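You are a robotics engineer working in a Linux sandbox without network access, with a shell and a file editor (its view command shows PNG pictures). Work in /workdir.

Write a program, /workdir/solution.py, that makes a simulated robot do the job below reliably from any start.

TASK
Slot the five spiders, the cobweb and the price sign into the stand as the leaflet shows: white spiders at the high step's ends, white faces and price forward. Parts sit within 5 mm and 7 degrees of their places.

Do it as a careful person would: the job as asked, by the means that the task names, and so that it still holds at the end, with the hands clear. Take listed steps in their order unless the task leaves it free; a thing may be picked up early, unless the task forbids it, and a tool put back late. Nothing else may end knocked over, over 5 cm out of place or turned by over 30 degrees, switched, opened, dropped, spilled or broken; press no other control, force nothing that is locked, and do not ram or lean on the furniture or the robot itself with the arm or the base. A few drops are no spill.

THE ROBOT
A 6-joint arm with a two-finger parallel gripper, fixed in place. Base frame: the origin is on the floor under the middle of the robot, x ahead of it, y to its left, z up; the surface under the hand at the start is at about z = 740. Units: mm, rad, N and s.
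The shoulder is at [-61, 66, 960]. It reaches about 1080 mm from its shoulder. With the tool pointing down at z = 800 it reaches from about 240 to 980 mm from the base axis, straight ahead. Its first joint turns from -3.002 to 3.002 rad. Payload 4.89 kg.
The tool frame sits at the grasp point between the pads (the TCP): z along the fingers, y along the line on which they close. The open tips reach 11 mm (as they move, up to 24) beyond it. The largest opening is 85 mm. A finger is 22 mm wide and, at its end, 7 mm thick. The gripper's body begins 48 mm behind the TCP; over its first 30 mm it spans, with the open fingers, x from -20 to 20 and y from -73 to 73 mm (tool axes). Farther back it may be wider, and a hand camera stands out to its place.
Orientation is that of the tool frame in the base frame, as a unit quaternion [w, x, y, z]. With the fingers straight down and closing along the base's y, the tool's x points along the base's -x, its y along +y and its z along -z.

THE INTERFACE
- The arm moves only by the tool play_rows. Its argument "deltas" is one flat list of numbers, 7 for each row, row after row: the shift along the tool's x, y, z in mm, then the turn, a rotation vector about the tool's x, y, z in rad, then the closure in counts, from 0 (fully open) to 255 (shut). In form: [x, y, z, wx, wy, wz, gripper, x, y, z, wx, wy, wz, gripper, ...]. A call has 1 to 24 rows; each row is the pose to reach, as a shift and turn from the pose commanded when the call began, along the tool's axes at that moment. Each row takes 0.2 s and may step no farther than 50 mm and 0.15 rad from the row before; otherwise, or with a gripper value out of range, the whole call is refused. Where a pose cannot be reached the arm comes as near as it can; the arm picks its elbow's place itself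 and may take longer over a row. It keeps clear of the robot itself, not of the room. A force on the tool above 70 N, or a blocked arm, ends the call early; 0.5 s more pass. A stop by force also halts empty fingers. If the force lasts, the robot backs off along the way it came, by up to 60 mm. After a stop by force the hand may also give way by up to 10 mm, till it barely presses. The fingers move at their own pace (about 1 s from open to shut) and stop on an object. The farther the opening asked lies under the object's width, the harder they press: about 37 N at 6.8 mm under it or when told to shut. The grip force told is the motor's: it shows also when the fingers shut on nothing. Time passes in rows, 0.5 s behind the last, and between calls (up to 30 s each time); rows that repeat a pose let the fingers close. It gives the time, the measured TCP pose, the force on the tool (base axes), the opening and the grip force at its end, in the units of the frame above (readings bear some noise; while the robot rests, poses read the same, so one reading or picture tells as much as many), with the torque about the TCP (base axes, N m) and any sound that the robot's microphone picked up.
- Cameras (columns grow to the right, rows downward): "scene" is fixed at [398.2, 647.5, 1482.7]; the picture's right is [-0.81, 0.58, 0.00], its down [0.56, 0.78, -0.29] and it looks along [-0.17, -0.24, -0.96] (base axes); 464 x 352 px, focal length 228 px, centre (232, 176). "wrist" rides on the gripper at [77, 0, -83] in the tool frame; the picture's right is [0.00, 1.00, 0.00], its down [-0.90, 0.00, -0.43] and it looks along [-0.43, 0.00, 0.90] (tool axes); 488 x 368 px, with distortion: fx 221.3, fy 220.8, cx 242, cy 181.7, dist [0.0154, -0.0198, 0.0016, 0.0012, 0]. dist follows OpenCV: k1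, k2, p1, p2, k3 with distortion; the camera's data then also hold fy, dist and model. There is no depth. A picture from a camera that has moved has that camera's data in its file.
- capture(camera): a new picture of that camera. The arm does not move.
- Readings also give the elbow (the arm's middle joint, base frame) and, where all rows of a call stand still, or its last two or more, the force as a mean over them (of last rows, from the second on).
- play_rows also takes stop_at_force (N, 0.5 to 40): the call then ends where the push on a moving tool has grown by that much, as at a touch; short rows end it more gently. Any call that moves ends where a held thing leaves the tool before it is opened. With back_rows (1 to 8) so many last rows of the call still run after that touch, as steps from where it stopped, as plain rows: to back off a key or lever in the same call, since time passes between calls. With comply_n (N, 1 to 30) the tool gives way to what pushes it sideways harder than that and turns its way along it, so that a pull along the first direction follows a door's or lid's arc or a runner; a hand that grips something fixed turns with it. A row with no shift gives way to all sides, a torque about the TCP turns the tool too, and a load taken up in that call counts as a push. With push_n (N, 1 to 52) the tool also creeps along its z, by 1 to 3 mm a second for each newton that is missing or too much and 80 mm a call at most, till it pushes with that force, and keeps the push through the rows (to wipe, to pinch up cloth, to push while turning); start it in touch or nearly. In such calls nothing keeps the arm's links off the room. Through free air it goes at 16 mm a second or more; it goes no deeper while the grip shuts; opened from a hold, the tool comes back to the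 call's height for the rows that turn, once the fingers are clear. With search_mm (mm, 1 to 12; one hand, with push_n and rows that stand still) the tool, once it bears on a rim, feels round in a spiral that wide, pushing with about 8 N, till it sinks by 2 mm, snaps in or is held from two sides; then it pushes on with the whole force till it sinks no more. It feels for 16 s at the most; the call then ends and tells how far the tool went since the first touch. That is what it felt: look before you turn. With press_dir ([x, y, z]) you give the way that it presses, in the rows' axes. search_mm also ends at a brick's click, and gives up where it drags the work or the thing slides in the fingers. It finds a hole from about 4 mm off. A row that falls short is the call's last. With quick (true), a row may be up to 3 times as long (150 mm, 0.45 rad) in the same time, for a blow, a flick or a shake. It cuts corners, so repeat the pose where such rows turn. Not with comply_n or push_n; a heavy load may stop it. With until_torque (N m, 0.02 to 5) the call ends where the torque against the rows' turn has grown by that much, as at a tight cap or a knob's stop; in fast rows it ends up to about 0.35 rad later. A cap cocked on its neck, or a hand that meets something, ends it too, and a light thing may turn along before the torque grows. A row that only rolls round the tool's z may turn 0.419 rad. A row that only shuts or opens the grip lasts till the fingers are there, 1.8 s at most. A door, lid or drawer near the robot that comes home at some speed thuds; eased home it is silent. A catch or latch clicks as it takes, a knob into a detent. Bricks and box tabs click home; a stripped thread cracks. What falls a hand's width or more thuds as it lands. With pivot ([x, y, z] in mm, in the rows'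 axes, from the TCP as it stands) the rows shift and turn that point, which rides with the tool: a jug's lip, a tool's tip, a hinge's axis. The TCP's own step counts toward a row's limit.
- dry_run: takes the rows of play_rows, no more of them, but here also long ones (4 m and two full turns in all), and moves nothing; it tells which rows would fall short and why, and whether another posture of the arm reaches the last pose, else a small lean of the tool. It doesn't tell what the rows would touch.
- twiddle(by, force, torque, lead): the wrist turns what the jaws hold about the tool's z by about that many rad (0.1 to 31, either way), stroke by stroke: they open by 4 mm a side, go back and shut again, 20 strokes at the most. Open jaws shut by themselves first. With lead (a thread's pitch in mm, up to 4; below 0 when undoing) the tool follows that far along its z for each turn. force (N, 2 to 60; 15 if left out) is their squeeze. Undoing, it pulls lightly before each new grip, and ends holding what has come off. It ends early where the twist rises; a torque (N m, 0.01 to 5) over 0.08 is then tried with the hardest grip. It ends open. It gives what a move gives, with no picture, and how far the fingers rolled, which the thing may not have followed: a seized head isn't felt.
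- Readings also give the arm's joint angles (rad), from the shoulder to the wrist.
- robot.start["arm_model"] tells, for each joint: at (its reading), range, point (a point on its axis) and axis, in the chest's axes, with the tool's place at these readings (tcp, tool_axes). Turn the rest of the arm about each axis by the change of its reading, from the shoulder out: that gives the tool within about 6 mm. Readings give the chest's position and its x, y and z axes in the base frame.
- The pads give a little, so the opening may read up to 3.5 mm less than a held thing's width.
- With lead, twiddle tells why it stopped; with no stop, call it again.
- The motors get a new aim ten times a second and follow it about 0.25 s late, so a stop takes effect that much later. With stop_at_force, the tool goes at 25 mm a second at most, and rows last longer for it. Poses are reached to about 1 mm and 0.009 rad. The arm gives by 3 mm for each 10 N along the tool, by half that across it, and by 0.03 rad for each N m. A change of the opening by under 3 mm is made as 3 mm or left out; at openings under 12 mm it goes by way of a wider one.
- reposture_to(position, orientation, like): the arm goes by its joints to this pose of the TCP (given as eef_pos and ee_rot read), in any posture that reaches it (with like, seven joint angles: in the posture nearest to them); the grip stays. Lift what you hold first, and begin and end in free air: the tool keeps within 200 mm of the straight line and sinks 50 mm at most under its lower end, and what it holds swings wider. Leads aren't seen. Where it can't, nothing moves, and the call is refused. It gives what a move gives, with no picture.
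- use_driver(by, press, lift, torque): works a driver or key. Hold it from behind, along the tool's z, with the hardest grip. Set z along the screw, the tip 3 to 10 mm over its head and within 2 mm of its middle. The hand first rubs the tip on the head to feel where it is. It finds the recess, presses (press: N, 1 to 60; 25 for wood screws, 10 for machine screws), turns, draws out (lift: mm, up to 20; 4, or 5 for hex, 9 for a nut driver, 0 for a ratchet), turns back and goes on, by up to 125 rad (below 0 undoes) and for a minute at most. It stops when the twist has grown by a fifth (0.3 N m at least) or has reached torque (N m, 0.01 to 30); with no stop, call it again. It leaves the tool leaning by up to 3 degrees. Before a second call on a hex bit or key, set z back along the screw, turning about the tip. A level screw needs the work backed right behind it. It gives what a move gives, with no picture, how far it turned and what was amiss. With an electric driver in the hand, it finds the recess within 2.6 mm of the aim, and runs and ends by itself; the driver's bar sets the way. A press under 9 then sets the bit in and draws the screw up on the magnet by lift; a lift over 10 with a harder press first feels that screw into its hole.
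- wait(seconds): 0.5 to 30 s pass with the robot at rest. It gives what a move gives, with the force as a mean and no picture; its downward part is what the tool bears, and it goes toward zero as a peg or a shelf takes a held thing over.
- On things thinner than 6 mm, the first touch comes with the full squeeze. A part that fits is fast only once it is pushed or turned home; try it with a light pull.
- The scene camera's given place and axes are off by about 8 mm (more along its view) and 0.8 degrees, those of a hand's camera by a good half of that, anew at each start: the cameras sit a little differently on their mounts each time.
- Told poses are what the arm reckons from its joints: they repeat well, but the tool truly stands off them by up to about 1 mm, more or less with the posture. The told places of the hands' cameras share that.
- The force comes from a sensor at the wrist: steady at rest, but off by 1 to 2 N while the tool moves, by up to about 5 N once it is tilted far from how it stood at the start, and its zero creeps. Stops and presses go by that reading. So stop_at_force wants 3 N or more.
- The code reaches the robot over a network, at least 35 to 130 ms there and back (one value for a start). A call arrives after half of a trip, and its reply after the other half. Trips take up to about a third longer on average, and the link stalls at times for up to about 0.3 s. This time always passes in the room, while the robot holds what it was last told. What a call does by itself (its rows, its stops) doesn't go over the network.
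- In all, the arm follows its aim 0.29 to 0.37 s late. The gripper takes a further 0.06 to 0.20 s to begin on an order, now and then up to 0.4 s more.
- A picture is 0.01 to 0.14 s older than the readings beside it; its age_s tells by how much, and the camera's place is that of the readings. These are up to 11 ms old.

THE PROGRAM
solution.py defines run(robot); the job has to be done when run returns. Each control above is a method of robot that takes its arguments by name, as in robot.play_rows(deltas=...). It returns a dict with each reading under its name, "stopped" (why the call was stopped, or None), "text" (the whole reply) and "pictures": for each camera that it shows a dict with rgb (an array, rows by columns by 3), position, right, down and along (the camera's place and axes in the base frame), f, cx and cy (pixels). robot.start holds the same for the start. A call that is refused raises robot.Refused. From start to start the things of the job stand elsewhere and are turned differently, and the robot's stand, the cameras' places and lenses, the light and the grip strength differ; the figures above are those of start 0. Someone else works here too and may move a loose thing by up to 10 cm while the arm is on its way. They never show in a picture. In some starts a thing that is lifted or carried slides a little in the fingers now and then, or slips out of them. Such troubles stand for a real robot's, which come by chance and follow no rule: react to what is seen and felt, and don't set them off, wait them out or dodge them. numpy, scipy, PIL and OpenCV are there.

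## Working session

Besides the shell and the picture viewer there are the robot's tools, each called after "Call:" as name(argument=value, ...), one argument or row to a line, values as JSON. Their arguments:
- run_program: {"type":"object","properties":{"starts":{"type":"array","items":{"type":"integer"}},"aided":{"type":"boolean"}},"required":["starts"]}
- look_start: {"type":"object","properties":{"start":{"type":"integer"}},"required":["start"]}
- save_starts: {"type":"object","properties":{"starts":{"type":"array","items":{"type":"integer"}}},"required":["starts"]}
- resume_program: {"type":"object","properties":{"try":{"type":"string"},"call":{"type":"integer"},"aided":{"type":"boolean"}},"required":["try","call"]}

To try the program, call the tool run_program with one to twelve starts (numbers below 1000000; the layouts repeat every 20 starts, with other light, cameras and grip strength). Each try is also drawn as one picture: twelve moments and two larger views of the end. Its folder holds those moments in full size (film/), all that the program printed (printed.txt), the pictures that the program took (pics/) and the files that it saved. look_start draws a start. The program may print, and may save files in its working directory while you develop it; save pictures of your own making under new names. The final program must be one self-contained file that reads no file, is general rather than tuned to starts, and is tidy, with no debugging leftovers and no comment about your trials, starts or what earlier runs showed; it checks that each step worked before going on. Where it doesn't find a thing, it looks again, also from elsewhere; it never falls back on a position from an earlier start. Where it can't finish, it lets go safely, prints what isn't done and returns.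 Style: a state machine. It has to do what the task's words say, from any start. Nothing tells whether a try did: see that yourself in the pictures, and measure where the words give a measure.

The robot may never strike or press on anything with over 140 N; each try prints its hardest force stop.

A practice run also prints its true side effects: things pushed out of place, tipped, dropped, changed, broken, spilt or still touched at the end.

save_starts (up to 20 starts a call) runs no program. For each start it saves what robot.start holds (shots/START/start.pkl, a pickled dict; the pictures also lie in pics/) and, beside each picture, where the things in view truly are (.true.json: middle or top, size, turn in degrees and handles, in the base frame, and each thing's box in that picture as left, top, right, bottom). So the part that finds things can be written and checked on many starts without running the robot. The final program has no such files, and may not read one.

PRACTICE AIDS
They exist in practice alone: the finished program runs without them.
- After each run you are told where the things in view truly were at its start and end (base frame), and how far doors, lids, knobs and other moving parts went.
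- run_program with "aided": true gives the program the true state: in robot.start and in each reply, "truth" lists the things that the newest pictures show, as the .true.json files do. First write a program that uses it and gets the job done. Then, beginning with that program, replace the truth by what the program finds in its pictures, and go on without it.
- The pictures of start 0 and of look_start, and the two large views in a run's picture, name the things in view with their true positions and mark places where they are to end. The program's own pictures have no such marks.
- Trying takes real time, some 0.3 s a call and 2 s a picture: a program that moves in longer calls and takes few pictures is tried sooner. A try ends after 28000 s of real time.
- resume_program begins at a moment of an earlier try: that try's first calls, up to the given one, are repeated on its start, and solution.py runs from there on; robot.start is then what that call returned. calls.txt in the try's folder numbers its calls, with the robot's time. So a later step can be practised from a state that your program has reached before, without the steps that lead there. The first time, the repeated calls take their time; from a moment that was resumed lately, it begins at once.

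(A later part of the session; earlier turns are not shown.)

```bash
cd /workdir/dev; wc -l *.py; cat mk.sh final.sh st.sh; head -30 /workdir/runs/031_start9/log.txt
```

```text
    62 a_base.py
   188 b_arm.py
    89 c_shapes.py
   197 d_view.py
    70 dbg.py
    38 e_collect.py
    25 e_drop.py
   239 e_parts.py
    15 e_reach.py
    18 e_swing.py
    15 e_t.py
   700 f_job.py
    18 load.py
    26 t_ba.py
    16 t_cal.py
    25 t_cal2.py
    14 t_f2.py
     9 t_fall.py
    23 t_hand.py
     8 t_k.py
    19 t_lay.py
    20 t_res.py
    14 t_scan.py
    23 t_score.py
    57 t_score2.py
    12 t_score3.py
    10 t_shape.py
    32 t_sim.py
  1982 total
cd /workdir/dev
cat a_base.py b_arm.py c_shapes.py d_view.py e_parts.py f_job.py dbg.py $1 > ../solution.py
python -c "import ast;ast.parse(open('../solution.py').read())"
cd /workdir/dev
cat a_base.py b_arm.py c_shapes.py d_view.py e_parts.py f_job.py | grep -v '#D$' > ../solution.py
python -m pyflakes ../solution.py 2>/dev/null; python -c "import ast;ast.parse(open('../solution.py').read())"; wc ../solution.py
cd /workdir; for d in runs/$1_start*; do echo == $d; grep -h 'DROP\|FELL\|SKIP\|TROUBLE\|return_to_rest\|GRASP\|no route\|!!' $d/log.txt | uniq | cut -c1-${W:-200}; echo -n 'early: '; grep 'feel early' $d/log.txt | awk '{printf "%.0f ", $3}'; echo picks $(grep -c '> carry' $d/log.txt) pecks $(grep -c peck $d/log.txt) placed $(grep -c released $d/log.txt); done
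> choose 1 t 448.0 call 229
  chose white spider [ 52.94 668.3 ] [-137.6    1.7   64. ] [ 0.  0. 24.] [180.  -0.   0.] roll [-0.88 -1.97 -1.97]
> sight 2 t 448.0 call 232
  [v001]
  sight 0.92 [-0.01  0.2  -0.    0.11  0.    0.  ] T [ 0.3 -0.2 -0.2] yaw 0.4 tilt 90 h 99.0
> grasp 2 t 456.2 call 236
  hold 2.9 19.6 [ 0.    0.6   0.    0.   -0.   -0.09] [ 0.15 -1.55  0.6 ]
> carry 2 t 466.0 call 240
DROP white spider carry 472.4 moved [ -4.02  -2.3  108.84]
> search 2 t 472.4 call 245
  [v002]
  parts [('whi', array([534., 205.]), -46, 0.85), ('bro', array([578., 247.]), -47, 0.92), ('bro', array([  7., 630.]), -50, 0.91), ('pri', array([447., 123.]), -47, 0.91)]
  [v003]
  [v004]
  [v005]
    cand 0.88 0.96 [ 91.6  701.75 763.53] 0.0
  FELL 0.96 (array([ 90.83, 701.1 , 763.53]), array([ 0.32, 89.69])) [([90.0, 701.0, 763.0], -50.0, 0)] from [ 53.08 668.44 753.68]
> size_up 2 t 503.7 call 262
  [v006]
  [v007]
  [v008]
  close 0.94 [-0.12 -0.12 -0.01 -0.4   0.03  0.08] tilt [ 0.14 90.08] middle [ 90.76 701.17 763.3 ]
> pinch 2 t 537.0 call 275
  rooms [25. 32. 10. 18. 10. 10.  0. 16.  0. 10. 10.]
  holders [(-11, True), (0, False), (6, False), (0, False), (19, False), (0, False), (10, False)]
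  down False [ 0.3   0.74 -0.22  0.07 -0.05 -0.44] [90. 45.  0.] [-1.7 -0.7 -1.3]
  pinched 66.7 24.6 [-2.1  0.2  1.9]
  [v009]
> stand_up 2 t 558.9 call 288
  holders [(-10, True), (0, False), (6, False), (0, False), (19, False), (0, False), (10, False)]
```

```bash
cd /workdir/dev; cat f_job.py
```

```text
# ---------------------------------------------------------------- the job

# The leaflet's steps: which cut-out goes into which slot.
LEAFLET = (("cobweb", 0), ("brown spider", 1), ("white spider", 2), ("white spider", 3),
           ("brown spider", 4), ("brown spider", 5), ("price sign", 6))
CARRY_TIPS = {"cobweb": 98.0, "brown spider": 24.0, "white spider": 24.0, "price sign": 15.0}
LOW_REST = -59.0        # far enough forward on the low step for the hand to clear the high row
CLUTTER = 115.0         # whatever crosses the table keeps this high above it
PATIENCE = 3            # setbacks with one cut-out, before giving up
SLIDE = 60.0            # how far a cut-out can slide down and still be in the fingers


def grip_at(x, z, side, tilt=0.0):
    """The tool in a cut-out's frame, its tips at x, z. The camera is on side +1 or -1 of x."""
    return shift(x, 0, z) @ attitude(np.pi * (side > 0), -tilt) @ shift(z=-TIPS)


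def ways_in(kind, slot):
    """The ways to take a cut-out to a slot: carrying grip, places to set it down, last grip.

    It is carried deep in the fingers. Where the hand would then meet what is already in the
    stand, it is stood on a step and taken anew: from the side in front of the cobweb, higher up
    in the low row.
    """
    x, y, z = SLOTS[slot]
    for side in (1, -1):
        carry = grip_at(0, CARRY_TIPS[kind], side)
        beside, low = (x, y - 12, z), (x, LOW_REST, STEPS[0][2])
        if slot == 1:
            for first, (out, up, tilt) in product(((-side * 95, y - 12, z), low), ((35, 30, 60), (45, 32, 45))):
                yield carry, [first, beside], grip_at(-side * out, up, side, rad(tilt))
        elif z < STEPS[1][2]:
            yield carry, [low], grip_at(-27 * np.sign(x), 47 if kind == "price sign" else 56, side)
        else:
            yield carry, [beside], carry


def pinches(shape):
    """The ways to take a lying cut-out by its edges, with the lower corner of each finger.

    The tool is tilted from the cut-out's top toward its foot. The camera is on the foot's side,
    or below zero on the top's.
    """
    width, z = shape.waist
    tilts = (90, -90, 120, -120, 55, -60) if shape is COBWEB else (45, 37, 53, 30, 60, -60, -135, -120, 120, 68, -68)
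    return [shift(0, 1.5, z) @ attitude(np.sign(tilt) * np.pi / 2, rad(tilt))
            @ shift(11 * np.sign(tilt) * (1 if abs(tilt) < 90 else -1), 0, -tips_at(width)) for tilt in tilts]


def top_grips():
    """The ways to take a leaning cobweb by the faces of its top, the deepest first."""
    return [COBWEB.alike[sector] @ grip_at(0, tips, side)
            for sector, tips, side in product((0, 1, -1), (115, 130, 140, 146, 150, 154), (1, -1))]


class Part:
    def __init__(self, kind, pose, score=1.0):
        self.kind, self.pose, self.score = kind, pose, score
        self.shape = SHAPES[kind]


class Job:
    """A state machine: each state is a method that gives the next state."""

    def __init__(self, robot):
        self.robot, self.arm = robot, Arm(robot)
        self.mount, self.stand, self.table = np.eye(4), None, TABLE
        self.loose = []         # cut-outs seen standing on the table
        self.placed = {}        # slot number: kind
        self.part = self.slot = None
        self.grip = self.carry_grip = self.next_grip = self.last_grip = None
        self.rests = []         # where the held cut-out is still to be set down
        self.rails = []         # where cut-outs stood and none stands now
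        self.fallen = None      # the pose of one that fell, with the face that shows as its front
        self.face_shows = True  # whether that is its true front
        self.missed = []        # the pinches that did not catch it
        self.visits, self.setbacks = {}, 0

    def run(self):
        state = self.find_stand
        state = _T.get('state') or state  #D
        while state:
            try:
                snap(self, state)  #D
                state = state()
            except Dropped as trouble:
                print(f"{state.__name__}: {trouble}")
                trace('DROP', self.part.kind, state.__name__, self.arm.reading['clock'], 'moved', (self.arm.pose @ inv(self.grip) - self.part.pose)[:3, 3])  #D
                state = self.search
            except Trouble as trouble:
                print(f"{state.__name__}: {trouble}")
                trace('TROUBLE', state.__name__, trouble)  #D
                self.setbacks += 1
                state = self.back_off if self.setbacks <= PATIENCE else self.give_up
        for kind, slot in self.todo():
            print(f"Not done: no {kind} is in slot {slot + 1}.")

    def todo(self):
        return [(kind, slot) for kind, slot in LEAFLET if slot not in self.placed]

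    def limit(self, what, most):
        key = what, self.slot
        self.visits[key] = self.visits.get(key, 0) + 1
        if self.visits[key] > most:
            raise Trouble(f"too many tries to {what}")

    # ------------------------------------------------------------ getting about

    def look(self):
        view = View(self.arm.picture(), self.mount)
        keep(self, view)  #D
        return view

    def seat_of(self, slot):
        return self.stand @ shift(*SLOTS[slot] - Z * SLOT_DEPTH)

    def obstacles(self):
        """Points on the stand and on the cut-outs, and points on the leaflet's side of the stand."""
        known, beyond = [np.zeros((1, 3))], np.zeros((1, 3))
        known += [apply(part.pose, part.shape.rim(15)) for part in self.loose]
        if self.stand is not None:
            known += [apply(self.stand, step_points(0, 25))]
            known += [apply(self.seat_of(slot), SHAPES[kind].rim(15)) for slot, kind in self.placed.items()]
            outward = upright(*self.stand[:3, 3], polar(self.stand[:3, 3])[1])
            depth = max(260, 160 + apply(inv(outward) @ self.stand, step_points(0, 2))[:, 0].max())
            beyond = apply(outward, [[depth - 0.4 * abs(y) - 0.36 * (270 - z), y, z]
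                                     for y in range(-240, 241, 30) for z in range(120, 271, 30)])
        return np.vstack(known), beyond

    def boxes(self):
        """Boxes round the hand and what it holds, with room for that to slide."""
        hand = HAND if self.fallen is None else WIDE_HAND
        if not self.arm.holding:
            return hand
        rim = apply(inv(self.grip), np.vstack([self.part.shape.rim(15), [[0, 0, -SLIDE * 0.7]]]))
        return np.vstack([hand, np.r_[(rim.max(0) + rim.min(0)) / 2, np.ptp(rim, axis=0) / 2]])

    def route(self, goal):
        """A way up, over and down to goal that is clear and in reach; None if there is none."""
        if np.hypot(*stretch(goal)) > ARM_LENGTH + 8:
            return None
        known, beyond = self.obstacles()
        if self.fallen is not None and not self.arm.holding:
            known = np.vstack([known, apply(self.fallen, self.part.shape.rim(15))])
        boxes, start = self.boxes(), self.arm.pose
        step = 12 if self.arm.holding else 40

        def cleared(pose):
            pose = shift(z=max(0, TABLE + CLUTTER - lowest(pose, boxes))) @ pose
            while clearance(pose, boxes, known) < 20:
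                pose = shift(z=10) @ pose
            return pose

        first, last, swings = cleared(start), cleared(goal), []
        for bow in (0, 70, -70, -150):
            for hump in (0, 40, 80, 130):
                swing = [within_reach(pose) for pose in line(first, last, 40, bow, hump)]
                if min(clearance(pose, boxes, known) for pose in swing) > 15:
                    nearness = sum(max(0, 30 - clearance(pose, boxes, beyond)) for pose in swing)
                    swings.append((abs(bow) + hump + 3 * nearness, bow, hump))
        for _, bow, hump in sorted(swings)[:6]:
            path = line(start, first, step) + line(first, last, max(step, 20), bow, hump) + line(last, goal, step)
            path = [within_reach(pose) for pose in path[:-1]] + [goal]
            if self.arm.can_follow(path):
                return path
        return None

    def travel(self, *goals):
        """Goes to the first of these poses that can be reached. Tells whether there was one."""
        for goal in goals:
            path = self.route(goal)
            if path:
                self.arm.follow(path)
                return True
        trace('  no route', [g[:3, 3] for g in goals])  #D
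        return False

    def view_of(self, target, yaw, back, height):
        """Looks at a point from so far back and above. None if the arm cannot get there."""
        eyes = [apply(upright(*target, yaw), [-back * share, 0, height - lower])
                for share, lower in ((1, 0), (0.6, 30), (1.4, 30), (0.2, 60))]
        return self.look() if self.travel(*(looking(eye, target, yaw) for eye in eyes)) else None

    # ------------------------------------------------------------ states: finding things

    def find_stand(self):
        self.limit("find the stand", 3)
        scene = View(self.robot.capture(camera="scene")["pictures"]["scene"])
        here = polar(self.arm.pose[:3, 3])[1]
        places = [apply(upright(*SHOULDER[:2], TABLE, here + aside), X * 600) for aside in (0, -0.6, 0.6, -1.2, 1.2)]
        hint = spot_stand(scene)
        if hint is not None:
            places.insert(0, hint)
        for place in places:
            view = self.view_of(place, polar(place)[1], 90, 400)
            stand = view and guess_stand(view, self.table)
            if stand is not None:
                self.stand = stand
                return self.carry if self.arm.holding else self.calibrate_camera
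        raise Trouble("the stand was not found")

    def calibrate_camera(self):
        ahead, views = polar(self.stand[:3, 3])[1] - 0.25, []
        end = 130 * np.sign(self.stand[:3, 0] @ turn(Z * ahead)[:3, 1])
        for yaw, back, aside, along in ((-2.4, 0, 0, -end), (-0.8, 100, 0, end), (0, 40, 60, 0),
                                        (0.8, 20, -60, -end), (2.4, 100, 0, end)):
            target = apply(self.stand, [along, 0, 70])
            eyes = [apply(upright(*target, ahead + yaw), [-back - more, aside, 220]) for more in (0, 50, -50, 100)]
            if self.travel(*(looking(eye, target, ahead + yaw) for eye in eyes)):
                views.append(self.look())
        result = views and calibrate(views, self.stand)
        if not result:
            return self.find_stand
        self.mount, self.stand = result
        self.table = self.stand[2, 3]
        return self.survey

    def lacking(self):
        """The kinds of which fewer have been seen than are still to be placed."""
        wanted, seen = [kind for kind, _ in self.todo()], [part.kind for part in self.loose]
        return [kind for kind in SHAPES if seen.count(kind) < wanted.count(kind)]

    def note_parts(self, view, middle):
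        """Adds the cut-outs seen round middle. Of two in one place the likelier stays."""
        middle = np.r_[middle[:2], self.table + RAIL_FLOOR]
        kinds = sorted({kind for kind, _ in self.todo()})
        seen = [Part(kind, pose, score) for score, kind, pose in find_parts(view, middle, 190, kinds)]
        parts, self.loose = self.loose + seen, []
        for part in sorted(parts, key=lambda part: -part.score - 0.2 * (part.kind == "white spider")):
            x, y, _ = np.abs(apply(inv(self.stand), part.pose[:3, 3]))
            apart = all(np.linalg.norm((part.pose - other.pose)[:2, 3]) > 35 for other in self.loose)
            if apart and (x > HALF_LENGTH + 20 or y > 90):
                self.loose.append(part)
        trace('  parts', [(p.kind[:3], p.pose[:2, 3].round(), round(np.degrees(yaw_of(p.pose))), round(p.score, 2)) for p in self.loose])  #D

    def survey(self):
        self.limit("find the cut-outs", 3)
        self.arm.jaws = OPEN
        bearing = polar(self.stand[:3, 3])[1]
        outward = upright(*self.stand[:3, 3], bearing)
        for out, aside in ((-60, -320), (80, 320), (60, -320), (-20, 320), (-100, -200), (100, 450),
                           (-100, -450), (0, 200), (-200, 300), (-200, -300), (200, -300), (200, 300)):
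            if not self.lacking():
                break
            place = apply(outward, [out, aside, 0])
            view = self.view_of(apply(outward, [out + 40, aside, 0]), bearing - 0.15, 200, 380)
            if view:
                self.note_parts(view, place)
        return self.choose

    def choose(self):
        """Picks the leaflet's next step, a cut-out for it and a way to hold that."""
        if not self.todo():
            return self.finish
        kind, self.slot = self.todo()[0]
        parts = [part for part in self.loose if part.kind == kind]
        if not parts:
            return self.survey
        seat = self.seat_of(self.slot)
        around = np.vstack([self.obstacles()[1]] + [apply(part.pose, part.shape.rim(15)) for part in self.loose])

        def cost(option):
            part, (carry, rests, last) = option
            tools = self.stand @ shift(*rests[0]) @ last, seat @ last
            rolls = [wrist_roll(pose) for pose in (part.pose @ carry, seat @ carry, *tools)]
            cramped = max(0, *(330 - polar(apply(tool, -Z * WRIST_BACK))[0] for tool in tools))
            crowded = max(0, *(40 - clearance(tool, HAND, around) for tool in tools))
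            camera_out = abs(apply(shift(*SLOTS[self.slot]) @ last, CAMERA[:3, 3])[0]) > 170
            return (np.linalg.norm((part.pose - seat)[:2, 3]) / 300 + abs(rolls[1] - rolls[0]) / 3
                    + 10 * max(0, np.abs(rolls).max() - 2.7) + cramped / 30 + crowded / 10 + camera_out
                    + (rests[-1][2] - rests[0][2]) / 25 - 2 * part.score)

        for part, (carry, rests, last) in sorted(product(parts, ways_in(kind, self.slot)), key=cost):
            if all(self.route(pose) for pose in (part.pose @ carry, self.stand @ shift(*rests[0]) @ last, seat @ last)):
                self.part, self.rests = part, rests
                self.grip, self.carry_grip, self.last_grip = carry, carry, last
                trace('  chose', kind, part.pose[:2, 3], np.array(rests[0]), apply(last, Z * TIPS), np.degrees(angles_of(last)), 'roll', np.array([wrist_roll(p) for p in (part.pose @ carry, seat @ carry, seat @ last)]))  #D
                return self.sight
        raise Trouble(f"the arm cannot take a {kind} to its slot")

    # ------------------------------------------------------------ states: fetching

    def sight(self):
        """Looks at the cut-out from close by, just before taking it."""
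        self.limit("take the cut-out", 6)
        part = self.part
        self.arm.jaws = AJAR
        height = max(125 - CARRY_TIPS[part.kind], 82)
        if not self.travel(*(part.pose @ shift(0, -front, height) @ self.grip for front in (85, 110, 60))):
            raise Trouble(f"the {part.kind} is out of reach")
        view = self.look()
        pose, score = refit_part([view], part.kind, part.pose, (0, 1, 3, 5))
        trace('  sight', round(score, 2), six(inv(part.pose) @ pose), truth(self, part.kind, pose))  #D
< truncated lines 294-429 >
... + ramp(miss, 2.2, 1.5) * ramp(miss, 0.2, 0.8) * toward
            else:
                belief *= 0.1 + ramp(miss, 0.7, 1.3)
            arm.rise(2 + doubt - foot[2])
            if foot[2] > 2 * doubt - 1:
                break
        return False

    def insert(self):
        self.arm.rise(3)
        went_in = self.probe(self.stand @ shift(*SLOTS[self.slot]), SLOT_DEPTH)
        return self.release if went_in else self.return_to_rest

    def return_to_rest(self):
        self.limit("slot the cut-out in", 3)
        self.arm.move(self.rest() @ shift(z=max(3, self.foot(self.rest())[2])) @ self.grip, 6)
        self.touch_down()
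        self.next_grip = shift(z=14) @ self.carry_grip if self.last_grip is self.carry_grip else self.last_grip
        return self.regrip

    def release(self):
        self.arm.set_jaws(AJAR if self.last_grip is self.carry_grip else FREE)
        self.placed[self.slot] = self.part.kind
        trace('  released F', self.arm.force @ self.stand[:3, :3])  #D
        self.arm.rise(self.part.shape.height + 15 - apply(self.grip, Z * TIPS)[2], 8)
        return self.check

    def check(self):
        """Looks whether the cut-out has stayed in its slot, if need be from several places."""
        seat, kind = self.seat_of(self.slot), self.part.kind
        self.arm.jaws = AJAR
        tips = max(self.part.shape.height + 30, 185 - SLOTS[self.slot, 2])
        places = [seat @ shift(y=-front) @ grip_at(0, tips + higher, side)
                  for front, higher in ((70, 0), (110, -25), (130, 20)) for side in (1, -1)]
        places[:2] = sorted(places[:2], key=lambda pose: abs(wrist_roll(pose) - wrist_roll(self.arm.pose)))
        for place in places:
            if self.travel(place):
                view = self.look()
                pose, score = refit_part([view], kind, seat, (0, 2, 3, 4))
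                x, _, z = apply(inv(seat), pose[:3, 3])
                trace('  seated', self.slot, round(score, 2), six(inv(seat) @ pose), right_colour(view, kind, pose), truth(self, kind, seat))  #D
                if score > SURE[kind] and abs(x) < 4 and -8 < z < 4 and pose[2, 2] > np.cos(rad(6)):
                    self.setbacks = 0
                    return self.choose
        del self.placed[self.slot]
        raise Dropped("it did not stay in its slot")

    def finish(self):
        self.arm.rise(40)
        print("All seven cut-outs are in their slots.")
        trace('END', [(k, truth(self, kind, self.seat_of(k), True)) for k, kind in self.placed.items()])  #D

    # ------------------------------------------------------------ states: setbacks

    def views_round(self, place, height):
        """Pictures of a place from three sides."""
        bearing, views = polar(place)[1], []
        for yaw in (-0.2, -2.2, 1.9):
            views.append(self.view_of(place, bearing + yaw, 0.35 * height, height))
        return [view for view in views if view]

    def search(self):
        """Looks for a cut-out that was let go of: back in its rails, or round where it fell."""
        self.limit("find what was dropped", 8)
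        kind, home = self.part.kind, self.part.pose[:3, 3]
        lost = np.r_[apply(self.arm.pose, Z * TIPS)[:2], self.table]
        self.arm.jaws = OPEN
        view = self.fallen is None and self.view_of(home, yaw_of(self.part.pose) + np.pi / 2, 140, 330)
        if view:
            self.note_parts(view, home)
            if kind not in self.lacking():
                return self.choose
        standing = [part.pose for part in self.loose] + [self.seat_of(slot) for slot in self.placed]
        for aside in sorted(product((0, -220, 220), (0, -220, 220), [0]), key=np.linalg.norm):
            views = self.views_round(lost + aside, 330)
            score, pose = find_fallen(views, kind, lost + aside, 160, standing)
            trace('  FELL', round(score, 2), pose is not None and (apply(pose, Z * self.part.shape.height / 2), np.degrees(np.arccos([-pose[2, 1], pose[2, 2]]))), [(t['centre'], t['yaw'], t['tilt']) for t in _T['truth'] or [] if _KIND.get(t['name']) == self.part.kind and t['tilt'] not in range(86, 95)], 'from', home)  #D
            if score > FOUND - 0.1:
                self.fallen = pose
                return self.size_up
        raise Trouble(f"the dropped {kind} was not found")

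    def room_for(self, tool, hand=WIDE_HAND):
        """How much room the hand and the arm have, coming straight down to a pose."""
        known, beyond = self.obstacles()
        return min(lowest(tool, hand[hand[:, 2] < -15]) - self.table - 6, clearance(tool, hand, beyond) + 10,
                   *(clearance(shift(z=height) @ tool, hand, known) for height in (0, 20, 50, 90)), leeway(tool))

    def holders(self, grip):
        """Where a pinched cut-out can be stood, best first: the mouth, and whether of its own slot."""
        options = []
        for turned in (False, True) if self.part.shape is not COBWEB and grip[2, 2] < -0.45 else ():
            about = turn(Z * np.pi * turned)
            if self.part.kind == "brown spider" or turned != self.face_shows:
                options.append((self.stand @ shift(*SLOTS[self.slot]) @ about, True))
            options += [(rail @ shift(z=RAIL_DEPTH) @ about, False) for rail in self.rails
                        if all(np.linalg.norm((rail - part.pose)[:3, 3]) > 30 for part in self.loose)]
        rooms = [self.room_for(mouth @ shift(z=-SLOT_DEPTH) @ grip) for mouth, _ in options]
        order = np.argsort([-min(room, 20) - 10 * own for room, (_, own) in zip(rooms, options)], kind="stable")
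        trace('  holders', [(round(r), o[1]) for r, o in zip(rooms, options)])  #D
        return (options[i] for i in order if rooms[i] > 4
                and all(self.route(options[i][0] @ shift(0, y, z) @ grip) for y, z in ((0, -SLOT_DEPTH), (-30, 60))))

    def lays(self, grip):
        """Where a pinched cut-out can be laid so as to take it better, best first.

        The cobweb is leant on the high step, with its top jutting out. The others lie flat.
        """
        (front, back, height), shape = STEPS[1], self.part.shape
        if shape is COBWEB:
            leant = turn(X * rad(-54)) @ shift(0, -1.5, -height / np.cos(rad(54)))
            places = [upright(0, edge, height, yaw) @ leant for edge, yaw in ((front, 0), (back, np.pi))]
            hand, takes = SLIM_HAND, [grip_at(0, 150, side) for side in (1, -1)]
        else:
            flat = turn(X * rad(-90)) @ shift(0, -1.5, -shape.hub)
            places = [upright(0, y, 0, yaw) @ flat for y, yaw in product((-155, 155), rad(range(0, 360, 60)))]
            hand, takes = WIDE_HAND, [take for take in pinches(shape) if next(self.holders(take), None)]
        rails = np.array(self.rails + [part.pose for part in self.loose])[:, :3, 3]
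        options = []
        for x, place in product((0, -100, 100), places):
            pose = self.stand @ shift(x) @ place
            aside = np.linalg.norm(rails[:, None] - apply(pose, shape.rim(15)), axis=2).min() - 70
            room = min(self.room_for(pose @ grip), aside, polar(apply(pose, Z * shape.hub))[0] - 300)
            options += [(min(room, self.room_for(pose @ take @ shift(z=-30), hand)), pose, take) for take in takes]
        trace('  lays', sorted(round(o[0]) for o in options)[-4:])  #D
        return (pose for room, pose, take in sorted(options, key=lambda option: -option[0])
                if room > 4 and self.route(pose @ grip) and self.route(pose @ take))

    def size_up(self):
        """Looks at a fallen cut-out from close by."""
        self.limit("pick the cut-out up", 8)
        kind, half = self.part.kind, self.part.shape.height / 2
        self.arm.jaws, up = OPEN, -self.fallen[:3, 1]
        views = self.views_round(apply(self.fallen, Z * half) + 70 * (up - up[2] * Z), 240)
        pose, score = refit_part(views, kind, self.fallen, range(6), half) if views else (self.fallen, 0)
        trace('  close', round(score, 2), six(inv(self.fallen) @ pose), 'tilt', np.degrees(np.arccos([-pose[2, 1], pose[2, 2]])), 'middle', apply(pose, Z * half))  #D
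        if score < FOUND:
            return self.search
        self.fallen, self.face_shows = pose, right_colour(views[0], kind, pose)
        return self.take_by_top if kind == "cobweb" else self.pinch

    def take_by_top(self):
        """Takes the leaning cobweb by its faces, if its top stands free."""
        arm, seat = self.arm, self.seat_of(self.slot)
        arm.jaws = jaws_for(10)
        trace('  top rooms', [round(self.room_for(self.fallen @ grip, SLIM_HAND)) for grip in top_grips()[:12]])  #D
        for grip in top_grips():
            goal, depth = self.fallen @ grip, 80 - np.linalg.norm(apply(grip, Z * TIPS) - COBWEB.hub * Z)
            flip = min(np.eye(4), turn(Z * np.pi), key=lambda flip: abs(wrist_roll(seat @ flip @ grip)))
            if (min(self.room_for(goal @ shift(z=-back), SLIM_HAND) for back in (0, depth)) > 2
                    and self.route(goal) and self.route(seat @ flip @ grip) and self.travel(goal @ shift(z=-depth))):
                break
        else:
            return self.pinch
        if arm.move(goal, 3, stop_at=4) or not self.take_hold(self.fallen @ flip):
            trace('  TOP FAILED', six(inv(goal) @ arm.pose), arm.force)  #D
            arm.jaws = jaws_for(10)
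            arm.move(goal @ shift(z=-depth), 3)
            return self.pinch if self.visits["pick the cut-out up", self.slot] % 3 == 0 else self.size_up
        self.fallen = None
        arm.rise(14, 4)
        return self.carry

    def pinch(self):
        """Takes a fallen cut-out by its edges: if it can be, so that it can be stood up at once."""
        arm, pose, width = self.arm, self.fallen, self.part.shape.waist[0]
        arm.jaws = jaws_for(width + 7)
        grips = pinches(self.part.shape)
        rooms = [self.room_for(pose @ grip) for grip in grips]
        trace('  rooms', np.round(rooms))  #D
        ways = [(self.missed.count(number), second, -min(room, 8), number)
                for (number, room), second in product(enumerate(rooms), (False, True)) if room > 1]
        for _, second, _, number in sorted(ways):
            grip = grips[number]
            if (self.route(pose @ grip) and next((self.lays if second else self.holders)(grip), None) is not None
                    and self.travel(pose @ shift(y=-22) @ grip)):
                break
        else:
            raise Trouble(f"the hand cannot get at the fallen {self.part.kind}")
        short = tips_at(width) - tips_at(width + 7)
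        arm.move(pose @ shift(y=-8) @ grip @ shift(z=short), 3, stop_at=5)
        touched = arm.move(pose @ shift(y=0.8) @ grip @ shift(z=short), 0.7, stop_at=3)
        trace('  down', touched, six(inv(pose) @ arm.pose @ shift(z=-short) @ inv(grip)), np.degrees(angles_of(grip)), arm.force)  #D
        arm.move(arm.pose @ shift(z=-short))
        arm.set_jaws(SHUT)
        self.grip = inv(pose) @ arm.pose
        trace('  pinched', arm.reading['finger_gap'], arm.reading['gripper_force'], arm.force)  #D
        self.look()  #D
        if abs(arm.reading["finger_gap"] - width + 1) > 6:
            self.missed.append(number)
            self.let_go()
            arm.move(within_reach(shift(z=50) @ arm.pose), 6)
            return self.search
        arm.move(pose @ shift(y=-12) @ self.grip, 3)
        self.missed = []
        return self.lay_down if second else self.stand_up

    def let_go(self):
        self.arm.set_jaws(jaws_for(min(self.arm.reading["finger_gap"] + 7, 85)))

    def lay_down(self):
        """Lays a pinched cut-out where it can be taken in a better way."""
        arm, pose = self.arm, next(self.lays(self.grip), None)
        if pose is None or not self.travel(shift(z=25) @ pose @ self.grip):
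            raise Trouble(f"there is nowhere to lay the {self.part.kind}")
        self.look()  #D
        arm.move(shift(z=-3) @ pose @ self.grip, 1.5, stop_at=3)
        trace('  propped', six(inv(pose) @ arm.pose @ inv(self.grip)), arm.force, truth(self, self.part.kind, shift(z=25) @ pose))  #D
        self.let_go()
        self.fallen = pose
        arm.move(arm.pose @ shift(z=-60), 6)
        return self.search

    def stand_up(self):
        """Turns a pinched cut-out upright and stands it in its slot, or else in empty rails."""
        self.limit("stand the cut-out up", 6)
        arm, part, hinge = self.arm, self.part, self.part.shape.waist[1]
        mouth, own = next(self.holders(self.grip), (None, None))
        if mouth is None or not self.travel(mouth @ shift(z=30) @ self.grip):
            raise Trouble(f"there is nowhere to stand the {part.kind}")
        view = self.look()
        pose, score = refit_part([view], part.kind, arm.pose @ inv(self.grip), (0, 2, 3, 4), hinge)
        trace('  in hand', own, round(score, 2), six(self.grip @ inv(arm.pose) @ pose), truth(self, part.kind, pose), arm.reading['finger_gap'])  #D
        if score > SURE[part.kind] - 0.1:
            self.grip = inv(pose) @ arm.pose
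        believed, self.face_shows = self.face_shows, right_colour(view, part.kind, pose)
        if believed != self.face_shows and part.kind != "brown spider":
            return self.stand_up
        if not self.probe(mouth, SLOT_DEPTH if own else RAIL_DEPTH, 2.0, hinge):
            arm.rise(15, 6)
            return self.stand_up
        self.let_go()
        arm.move(shift(*mouth[:3, :3] @ [0, -15, 6]) @ arm.pose, 4)
        if own:
            self.placed[self.slot] = part.kind
        else:
            part.pose = mouth @ shift(z=-RAIL_DEPTH) @ turn(Z * np.pi * (not self.face_shows))
            self.loose.append(part)
        self.fallen = None
        arm.move(shift(*mouth[:3, :3] @ [0, -15, 60]) @ arm.pose, 12)
        return self.check if own else self.choose

    def back_off(self):
        """Lifts the hand clear and takes the step up again."""
        self.visits.clear()
        if self.arm.jaws == LOOSE:
            self.arm.set_jaws(SHUT)
        self.arm.move(within_reach(shift(z=25) @ self.arm.pose), 6)
        if self.fallen is not None:
            return self.lay_down if self.arm.holding else self.search
        if self.arm.holding:
            return self.carry
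        self.loose = []
        return self.find_stand if self.slot is None else self.survey

    def give_up(self):
        """Sets down what is held: where it was taken from, or else where it is."""
        arm = self.arm
        if not arm.holding:
            return None
        home = self.part.pose if self.fallen is None else self.fallen
        with suppress(Trouble):
            self.travel(shift(z=SLIDE) @ home @ self.grip)
        with suppress(Trouble):
            arm.move(shift(z=self.table - arm.pose[2, 3]) @ arm.pose, 2.5, stop_at=4)
        with suppress(Trouble):
            self.let_go()
            arm.rise(100, 8)


def run(robot):
    Job(robot).run()
```

```bash
cd /workdir/dev; sed -n 290,432p f_job.py; sed -n 30,70p /workdir/runs/031_start9/log.txt | cut -c1-220; sh mk.sh; cat dbg.py
```

```text
            raise Trouble(f"the {part.kind} is out of reach")
        view = self.look()
        pose, score = refit_part([view], part.kind, part.pose, (0, 1, 3, 5))
        trace('  sight', round(score, 2), six(inv(part.pose) @ pose), truth(self, part.kind, pose))  #D
        if score < SURE[part.kind] or not right_colour(view, part.kind, pose):
            self.loose = [other for other in self.loose if np.linalg.norm((other.pose - pose)[:2, 3]) > 200]
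            return self.survey
        part.pose = upright(*pose[:3, 3], yaw_of(pose))
        return self.grasp

    def take_hold(self, pose):
        """Shuts the fingers on the cut-out standing at pose, and notes how it then lies in them."""
        self.arm.set_jaws(SHUT)
        grip = inv(pose) @ self.arm.pose
        yaw, tilt, _ = angles_of(grip)
        x, _, z = apply(grip, Z * TIPS)
        self.grip = shift(x, 0, z) @ attitude(np.pi * round(yaw / np.pi), tilt) @ shift(z=-TIPS)
        trace('  hold', self.arm.reading['finger_gap'], self.arm.reading['gripper_force'], six(inv(self.grip) @ grip), self.arm.force @ pose[:3, :3])  #D
        return self.arm.holding

    def grasp(self):
        arm, goal = self.arm, self.part.pose @ self.grip
        above = shift(z=arm.pose[2, 3] - goal[2, 3]) @ goal
        arm.move(above)
        if arm.move(goal, 5, stop_at=6) or not self.take_hold(self.part.pose):
            trace('  GRASP FAILED', six(inv(goal) @ arm.pose), arm.force)  #D
            arm.set_jaws(AJAR)
            arm.move(above, 10)
            return self.choose
        self.loose.remove(self.part)
        self.rails.append(self.part.pose)
        arm.rise(14, 4)
        return self.carry

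    def carry(self):
        """Takes the cut-out to above the stand and makes sure where the slot is."""
        self.limit("find the slot", 8)
        x, y = self.rests[0][0], min(self.rests[0][1], SLOTS[self.slot, 1] - 35)
        heights = (154, 134) if self.slot == 0 else (185, 150)
        if not self.travel(*(self.stand @ shift(x, y, up) @ self.grip for up in heights)):
            raise Trouble("the stand is out of reach")
        view = self.look()
        stand = fit_stand(view, self.stand, self.slot)
        trace('  stand', stand is not None and six(inv(self.stand) @ stand), [k for k, _ in match_slots(view, self.stand, 4)])  #D
        if stand is None:
            return self.find_stand
        self.stand = stand
        self.arm.move(self.rest() @ shift(z=SLIDE + 5) @ self.grip, 12)
        return self.feel

    # ------------------------------------------------------------ states: slotting in

    def rest(self):
        return self.stand @ shift(*self.rests[0])

    def foot(self, place):
        """Where the held cut-out's foot is reckoned to be, seen from a place."""
        return (inv(place) @ self.arm.pose @ inv(self.grip))[:3, 3]

    def touch_down(self):
        """Lowers the foot onto the step. Gives how much sooner it touched than reckoned."""
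        rest = self.rest()
        near = rest @ shift(z=min(4, self.foot(rest)[2])) @ self.grip
        path = line(self.arm.pose, near, 2.5) + line(near, rest @ shift(z=-8) @ self.grip, 1.0)
        if not self.arm.follow(path, stop_at=3):
            raise Trouble("the step was not where it was seen")
        early = self.foot(rest)[2]
        self.grip = shift(z=early) @ self.grip
        return early

    def feel(self, settled=False):
        """Stands the cut-out beside its slot, and finds out how it lies in the fingers."""
        self.limit("set the cut-out down", 16)
        early = self.touch_down()
        along = measure_held(self.look(), self.part.shape, self.arm.pose @ inv(self.grip))
        trace('  feel early', early.round(2), 'band', along and round(along, 2), 'tips', apply(self.grip, Z * TIPS), truth(self, self.part.kind, self.arm.pose @ inv(self.grip)))  #D
        along = along or 0.0
        self.grip = shift(-along) @ self.grip
        slid = abs(early) > 1.5 or (abs(along) > 1.5 and not settled)
        astray = self.last_grip is not self.carry_grip and np.linalg.norm((self.grip - self.last_grip)[:3, 3]) > 3.5
        if slid or astray:
            upright_room = self.slot != 1 or len(self.rests) > 1
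            self.next_grip = shift(z=14) @ self.carry_grip if slid and upright_room else self.last_grip
            return self.regrip
        if len(self.rests) == 1:
            return self.insert
        self.rests = self.rests[1:]
        above = self.rest() @ shift(z=6) @ self.grip
        self.arm.rise(above[2, 3] - self.arm.pose[2, 3], 12)
        self.arm.move(above, 12)
        return self.feel

    def regrip(self):
        """Lets the cut-out stand straight between loose fingers, and takes it anew."""
        arm, rest = self.arm, self.rest()
        x, y, _ = self.foot(rest)
        standing = rest @ shift(x, y)
        tips, goal = arm.pose @ shift(z=TIPS), standing @ self.next_grip @ shift(z=TIPS)
        higher = shift(z=np.clip(goal[2, 3] - tips[2, 3], 0, 16)) @ tips
        arm.set_jaws(LOOSE)
        arm.follow([pose @ shift(z=-TIPS) for pose in line(tips, higher, 6) + line(higher, goal, 6)])
        if not self.take_hold(standing):
            raise Dropped("it slipped out of the fingers")
        arm.rise(3)
        return self.feel_again

    def feel_again(self):
        return self.feel(settled=True)

    def probe(self, mouth, depth, doubt=1.0, hinge=np.inf):
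        """Feels for a slot with light touches, each where the earlier ones make it likeliest.

        Pushes the cut-out home there, and tells whether it went in. doubt is how unsure its
        foot's height is. One that can swing about a hinge at some height is swung, not shifted.
        """
        arm = self.arm
        x, y = np.meshgrid(*[np.arange(-6, 6.1, 0.2)] * 2, indexing="ij")
        spread = (x / 1.3) ** 2 + (y / doubt ** 2) ** 2
        belief = np.exp(-spread / 0.8) + 0.02 * np.exp(-spread / 8)
        for _ in range(8):
            best = uniform_filter(belief, 8).argmax()
            aim = mouth @ shift(x.flat[best], y.flat[best]) @ turn(X * y.flat[best] / hinge)
            for _ in range(3):
                arm.move(aim @ shift(z=1.5 + doubt) @ self.grip, 6)
                if np.abs(self.foot(aim)[:2]).max() < 0.45:
                    break
            free = arm.force
            arm.move(aim @ shift(z=-4) @ self.grip, 1.0, stop_at=3)
            trace('  peck', apply(inv(mouth), aim[:3, 3])[:2], self.foot(mouth), (arm.force - free) @ mouth[:3, :3])  #D
            if self.foot(mouth)[2] < 0.5 - doubt:
                arm.move(aim @ shift(z=-depth - 1 - doubt) @ self.grip, 1.0, stop_at=7)
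                trace('  push', self.foot(mouth), (arm.force - free) @ mouth[:3, :3])  #D
            foot = self.foot(mouth)
            if foot[2] < 1.5 * doubt - depth:
                return True
            miss = np.maximum(np.abs(x - foot[0]), np.abs(y - foot[1]))
            if foot[2] < 0.5 - doubt:       # caught on the chamfer, which pushes toward the middle
                push = (arm.force - free) @ mouth[:3, :3]
                toward = ramp((x - foot[0]) * push[0] + (y - foot[1]) * push[1], -0.4, 0.4)
                belief *= 0.05 + ramp(miss, 2.2, 1.5) * ramp(miss, 0.2, 0.8) * toward
            else:
                belief *= 0.1 + ramp(miss, 0.7, 1.3)
            arm.rise(2 + doubt - foot[2])
  holders [(-10, True), (0, False), (6, False), (0, False), (19, False), (0, False), (10, False)]
  [v010]
  in hand False 0.76 [-1.16 -2.78  0.19 -3.74  0.67  0.01] T [ 0.1 -0.  -0.2] yaw -0.5 tilt 90 h 100.0 66.7
  peck [-0. -0.] [ 0.04 -0.31 -0.36] [-0.05 -0.22  1.3 ]
  peck [-0.   1.6] [ 0.3   1.78 -0.68] [-0.54 -0.34  0.7 ]
  peck [-0. -2.] [ 0.02 -2.06 -0.46] [ 1.03 -0.33  1.1 ]
  peck [-0.   3.6] [-0.4   3.9  -0.88] [ 0.03 -0.28  1.2 ]
  peck [-0.  -3.6] [-0.32 -3.93 -0.32] [-0.51  0.16  2.3 ]
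  peck [-0.6  1.4] [-0.87  1.21 -0.76] [ 0.13 -0.63  1.  ]
  peck [1.  0.2] [ 1.44  0.07 -0.63] [0.5 1.4 1.3]
  peck [-1.  -0.6] [-0.57 -0.65 -0.43] [0.32 0.39 0.9 ]
> stand_up 2 t 619.4 call 327
  holders [(-17, True), (0, False), (2, False), (0, False), (10, False), (0, False), (10, False)]
  [v011]
  in hand False 0.76 [-0.01 -0.1   0.28 -0.13  0.12  0.  ] T [ 0.6  0.2 -0.1] yaw -0.5 tilt 94 h 99.0 66.7
  peck [-0.  0.] [-0.04 -0.52 -0.42] [-0.19  0.55  0.6 ]
  peck [-0.   1.4] [ 0.46  1.59 -0.27] [0.33 1.03 0.9 ]
  peck [-0.  -2.2] [ 0.15 -2.55 -3.18] [0.25 1.09 0.4 ]
  push [-0.28 -2.92 -8.41] [0.71 0.71 1.2 ]
> choose 2 t 647.0 call 345
  chose white spider [533.66 204.97] [-137.6    1.7   64. ] [ 0.  0. 24.] [180.  -0.   0.] roll [-2.18 -1.97 -1.97]
> sight 2 t 647.0 call 348
  [v012]
  sight 0.92 [ 0.08  0.78 -0.    0.    0.   -0.1 ] T [ 0.1 -0.5 -0.2] yaw -0.4 tilt 90 h 99.0
> grasp 2 t 656.5 call 353
  hold 2.9 19.9 [ 0.    0.5   0.   -0.26 -0.    0.36] [-0.33 -0.93 -0.2 ]
> carry 2 t 666.4 call 357
  [v013]
  stand [-0.04 -0.23  0.    0.    0.   -0.1 ] [4, 2]
> feel 2 t 678.3 call 363
  [v014]
  feel early 0.3 band 0.72 tips [ 0.27  0.   24.42] T [ 0.3 -0.3 -0.2] yaw -0.0 tilt 90 h 99.0
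> insert 2 t 687.0 call 367
  peck [0. 0.] [ 0.04 -0.05 -3.9 ] [0.1  0.92 0.1 ]
  push [  0.04  -0.05 -10.2 ] [-1.1  -0.93  5.6 ]
> release 2 t 694.2 call 371
  released F [ 0.09 -0.79  0.5 ]
> check 2 t 699.2 call 373
  [v015]
  seated 2 0.81 [ 0.33 -0.    2.41  0.4   0.12  0.  ] True T [-0.4  0.6 -0.4] yaw 0.5 tilt 90 h 99.0
> choose 2 t 702.0 call 377


import pickle
_log = []
_n = [0]
def trace(*a):
    if not _log: _log.append(open('log.txt', 'w'))
    np.set_printoptions(suppress=True, precision=2, linewidth=200, legacy='1.25')
    _log[0].write(' '.join(str(x) for x in a) + '\n'); _log[0].flush()
def six(r): return np.r_[r[:3, 3], np.degrees(Rotation.from_matrix(r[:3, :3]).as_rotvec())]
_T = {}
def picture(self):
    self.follow([self.pose])
    r = self.robot.capture(camera="wrist"); _T['pic'] = r['pictures']['wrist']; _T['truth'] = r.get('truth')
    return _T['pic']
Arm.picture = picture
def keep(job, view):
    _n[0] += 1
    d = dict(pic=_T['pic'], truth=_T['truth'], mount=job.mount, stand=job.stand, tool=job.arm.pose, grip=job.grip, slot=job.slot, placed=dict(job.placed), kind=job.part and job.part.kind, part=job.part and job.part.pose, holding=job.arm.holding, loose=[(p.kind, p.pose) for p in job.loose])
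    pickle.dump(d, open('v%03d.pkl' % _n[0], 'wb')); trace('  [v%03d]' % _n[0])
_KIND = {'brown display spider': 'brown spider', 'white display spider': 'white spider', 'cobweb cutout': 'cobweb', 'price sign': 'price sign'}
def truth(job, kind, pose, fresh=False):
    c = [t for t in _T.get('truth') or [] if _KIND.get(t['name']) == kind]
    if not c: return ''
    mid = pose @ shift(z=SHAPES[kind].height / 2 + 0.5)
    t = min(c, key=lambda t: np.linalg.norm(t['centre'] - mid[:3, 3]))
    return 'T %s yaw %.1f tilt %s h %s' % (apply(inv(mid), t['centre']).round(1), np.degrees(wrap(rad(t['yaw']) - yaw_of(pose))), t['tilt'], t['foot_top_z'][1] - t['foot_top_z'][0])


import base64
def snap(job, state):
    d = {k: v for k, v in job.__dict__.items() if k not in ('robot', 'arm')}
    def plain(v):
        if isinstance(v, Part): return ('PART', id(v), dict((k, x) for k, x in v.__dict__.items() if k != 'shape'))
        if isinstance(v, list): return [plain(x) for x in v]
        return v
    d = {k: plain(v) for k, v in d.items()}
    pickle.dump((d, state.__name__, job.arm.jaws), open('s%03d.pkl' % _calls[0], 'wb'))
    trace('>', state.__name__, job.slot, 't', job.arm.reading['clock'], 'call', _calls[0])
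_calls = [0]
class _Counting:
    def __init__(self, robot): self.r = robot
    def __getattr__(self, name):
        v = getattr(self.r, name)
        if name in ('play_rows', 'dry_run', 'capture', 'wait', 'reposture_to'):
            def f(**k):
                _calls[0] += 1
                return v(**k)
            return f
        return v
_RESUME = None
def run(robot):
    job = Job(_Counting(robot))
    if _RESUME:
        _calls[0] = _RESUME[0]
        d, name, job.arm.jaws = pickle.loads(base64.b64decode(_RESUME[1]))
        made = {}
        def live(v):
            if isinstance(v, tuple) and len(v) == 3 and isinstance(v[0], str) and v[0] == 'PART':
                if v[1] not in made:
                    made[v[1]] = Part(v[2]['kind'], v[2]['pose']); made[v[1]].__dict__.update(v[2])
                return made[v[1]]
            if isinstance(v, list): return [live(x) for x in v]
            return v
        job.arm.shut = job.arm.jaws == SHUT
        job.__dict__.update({k: live(v) for k, v in d.items()})
        job.arm.reading = robot.wait(seconds=0.5) if 'eef_pos' not in robot.start else robot.start
        _T['state'] = getattr(job, name); job.run()
    else:
        job.run()
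```

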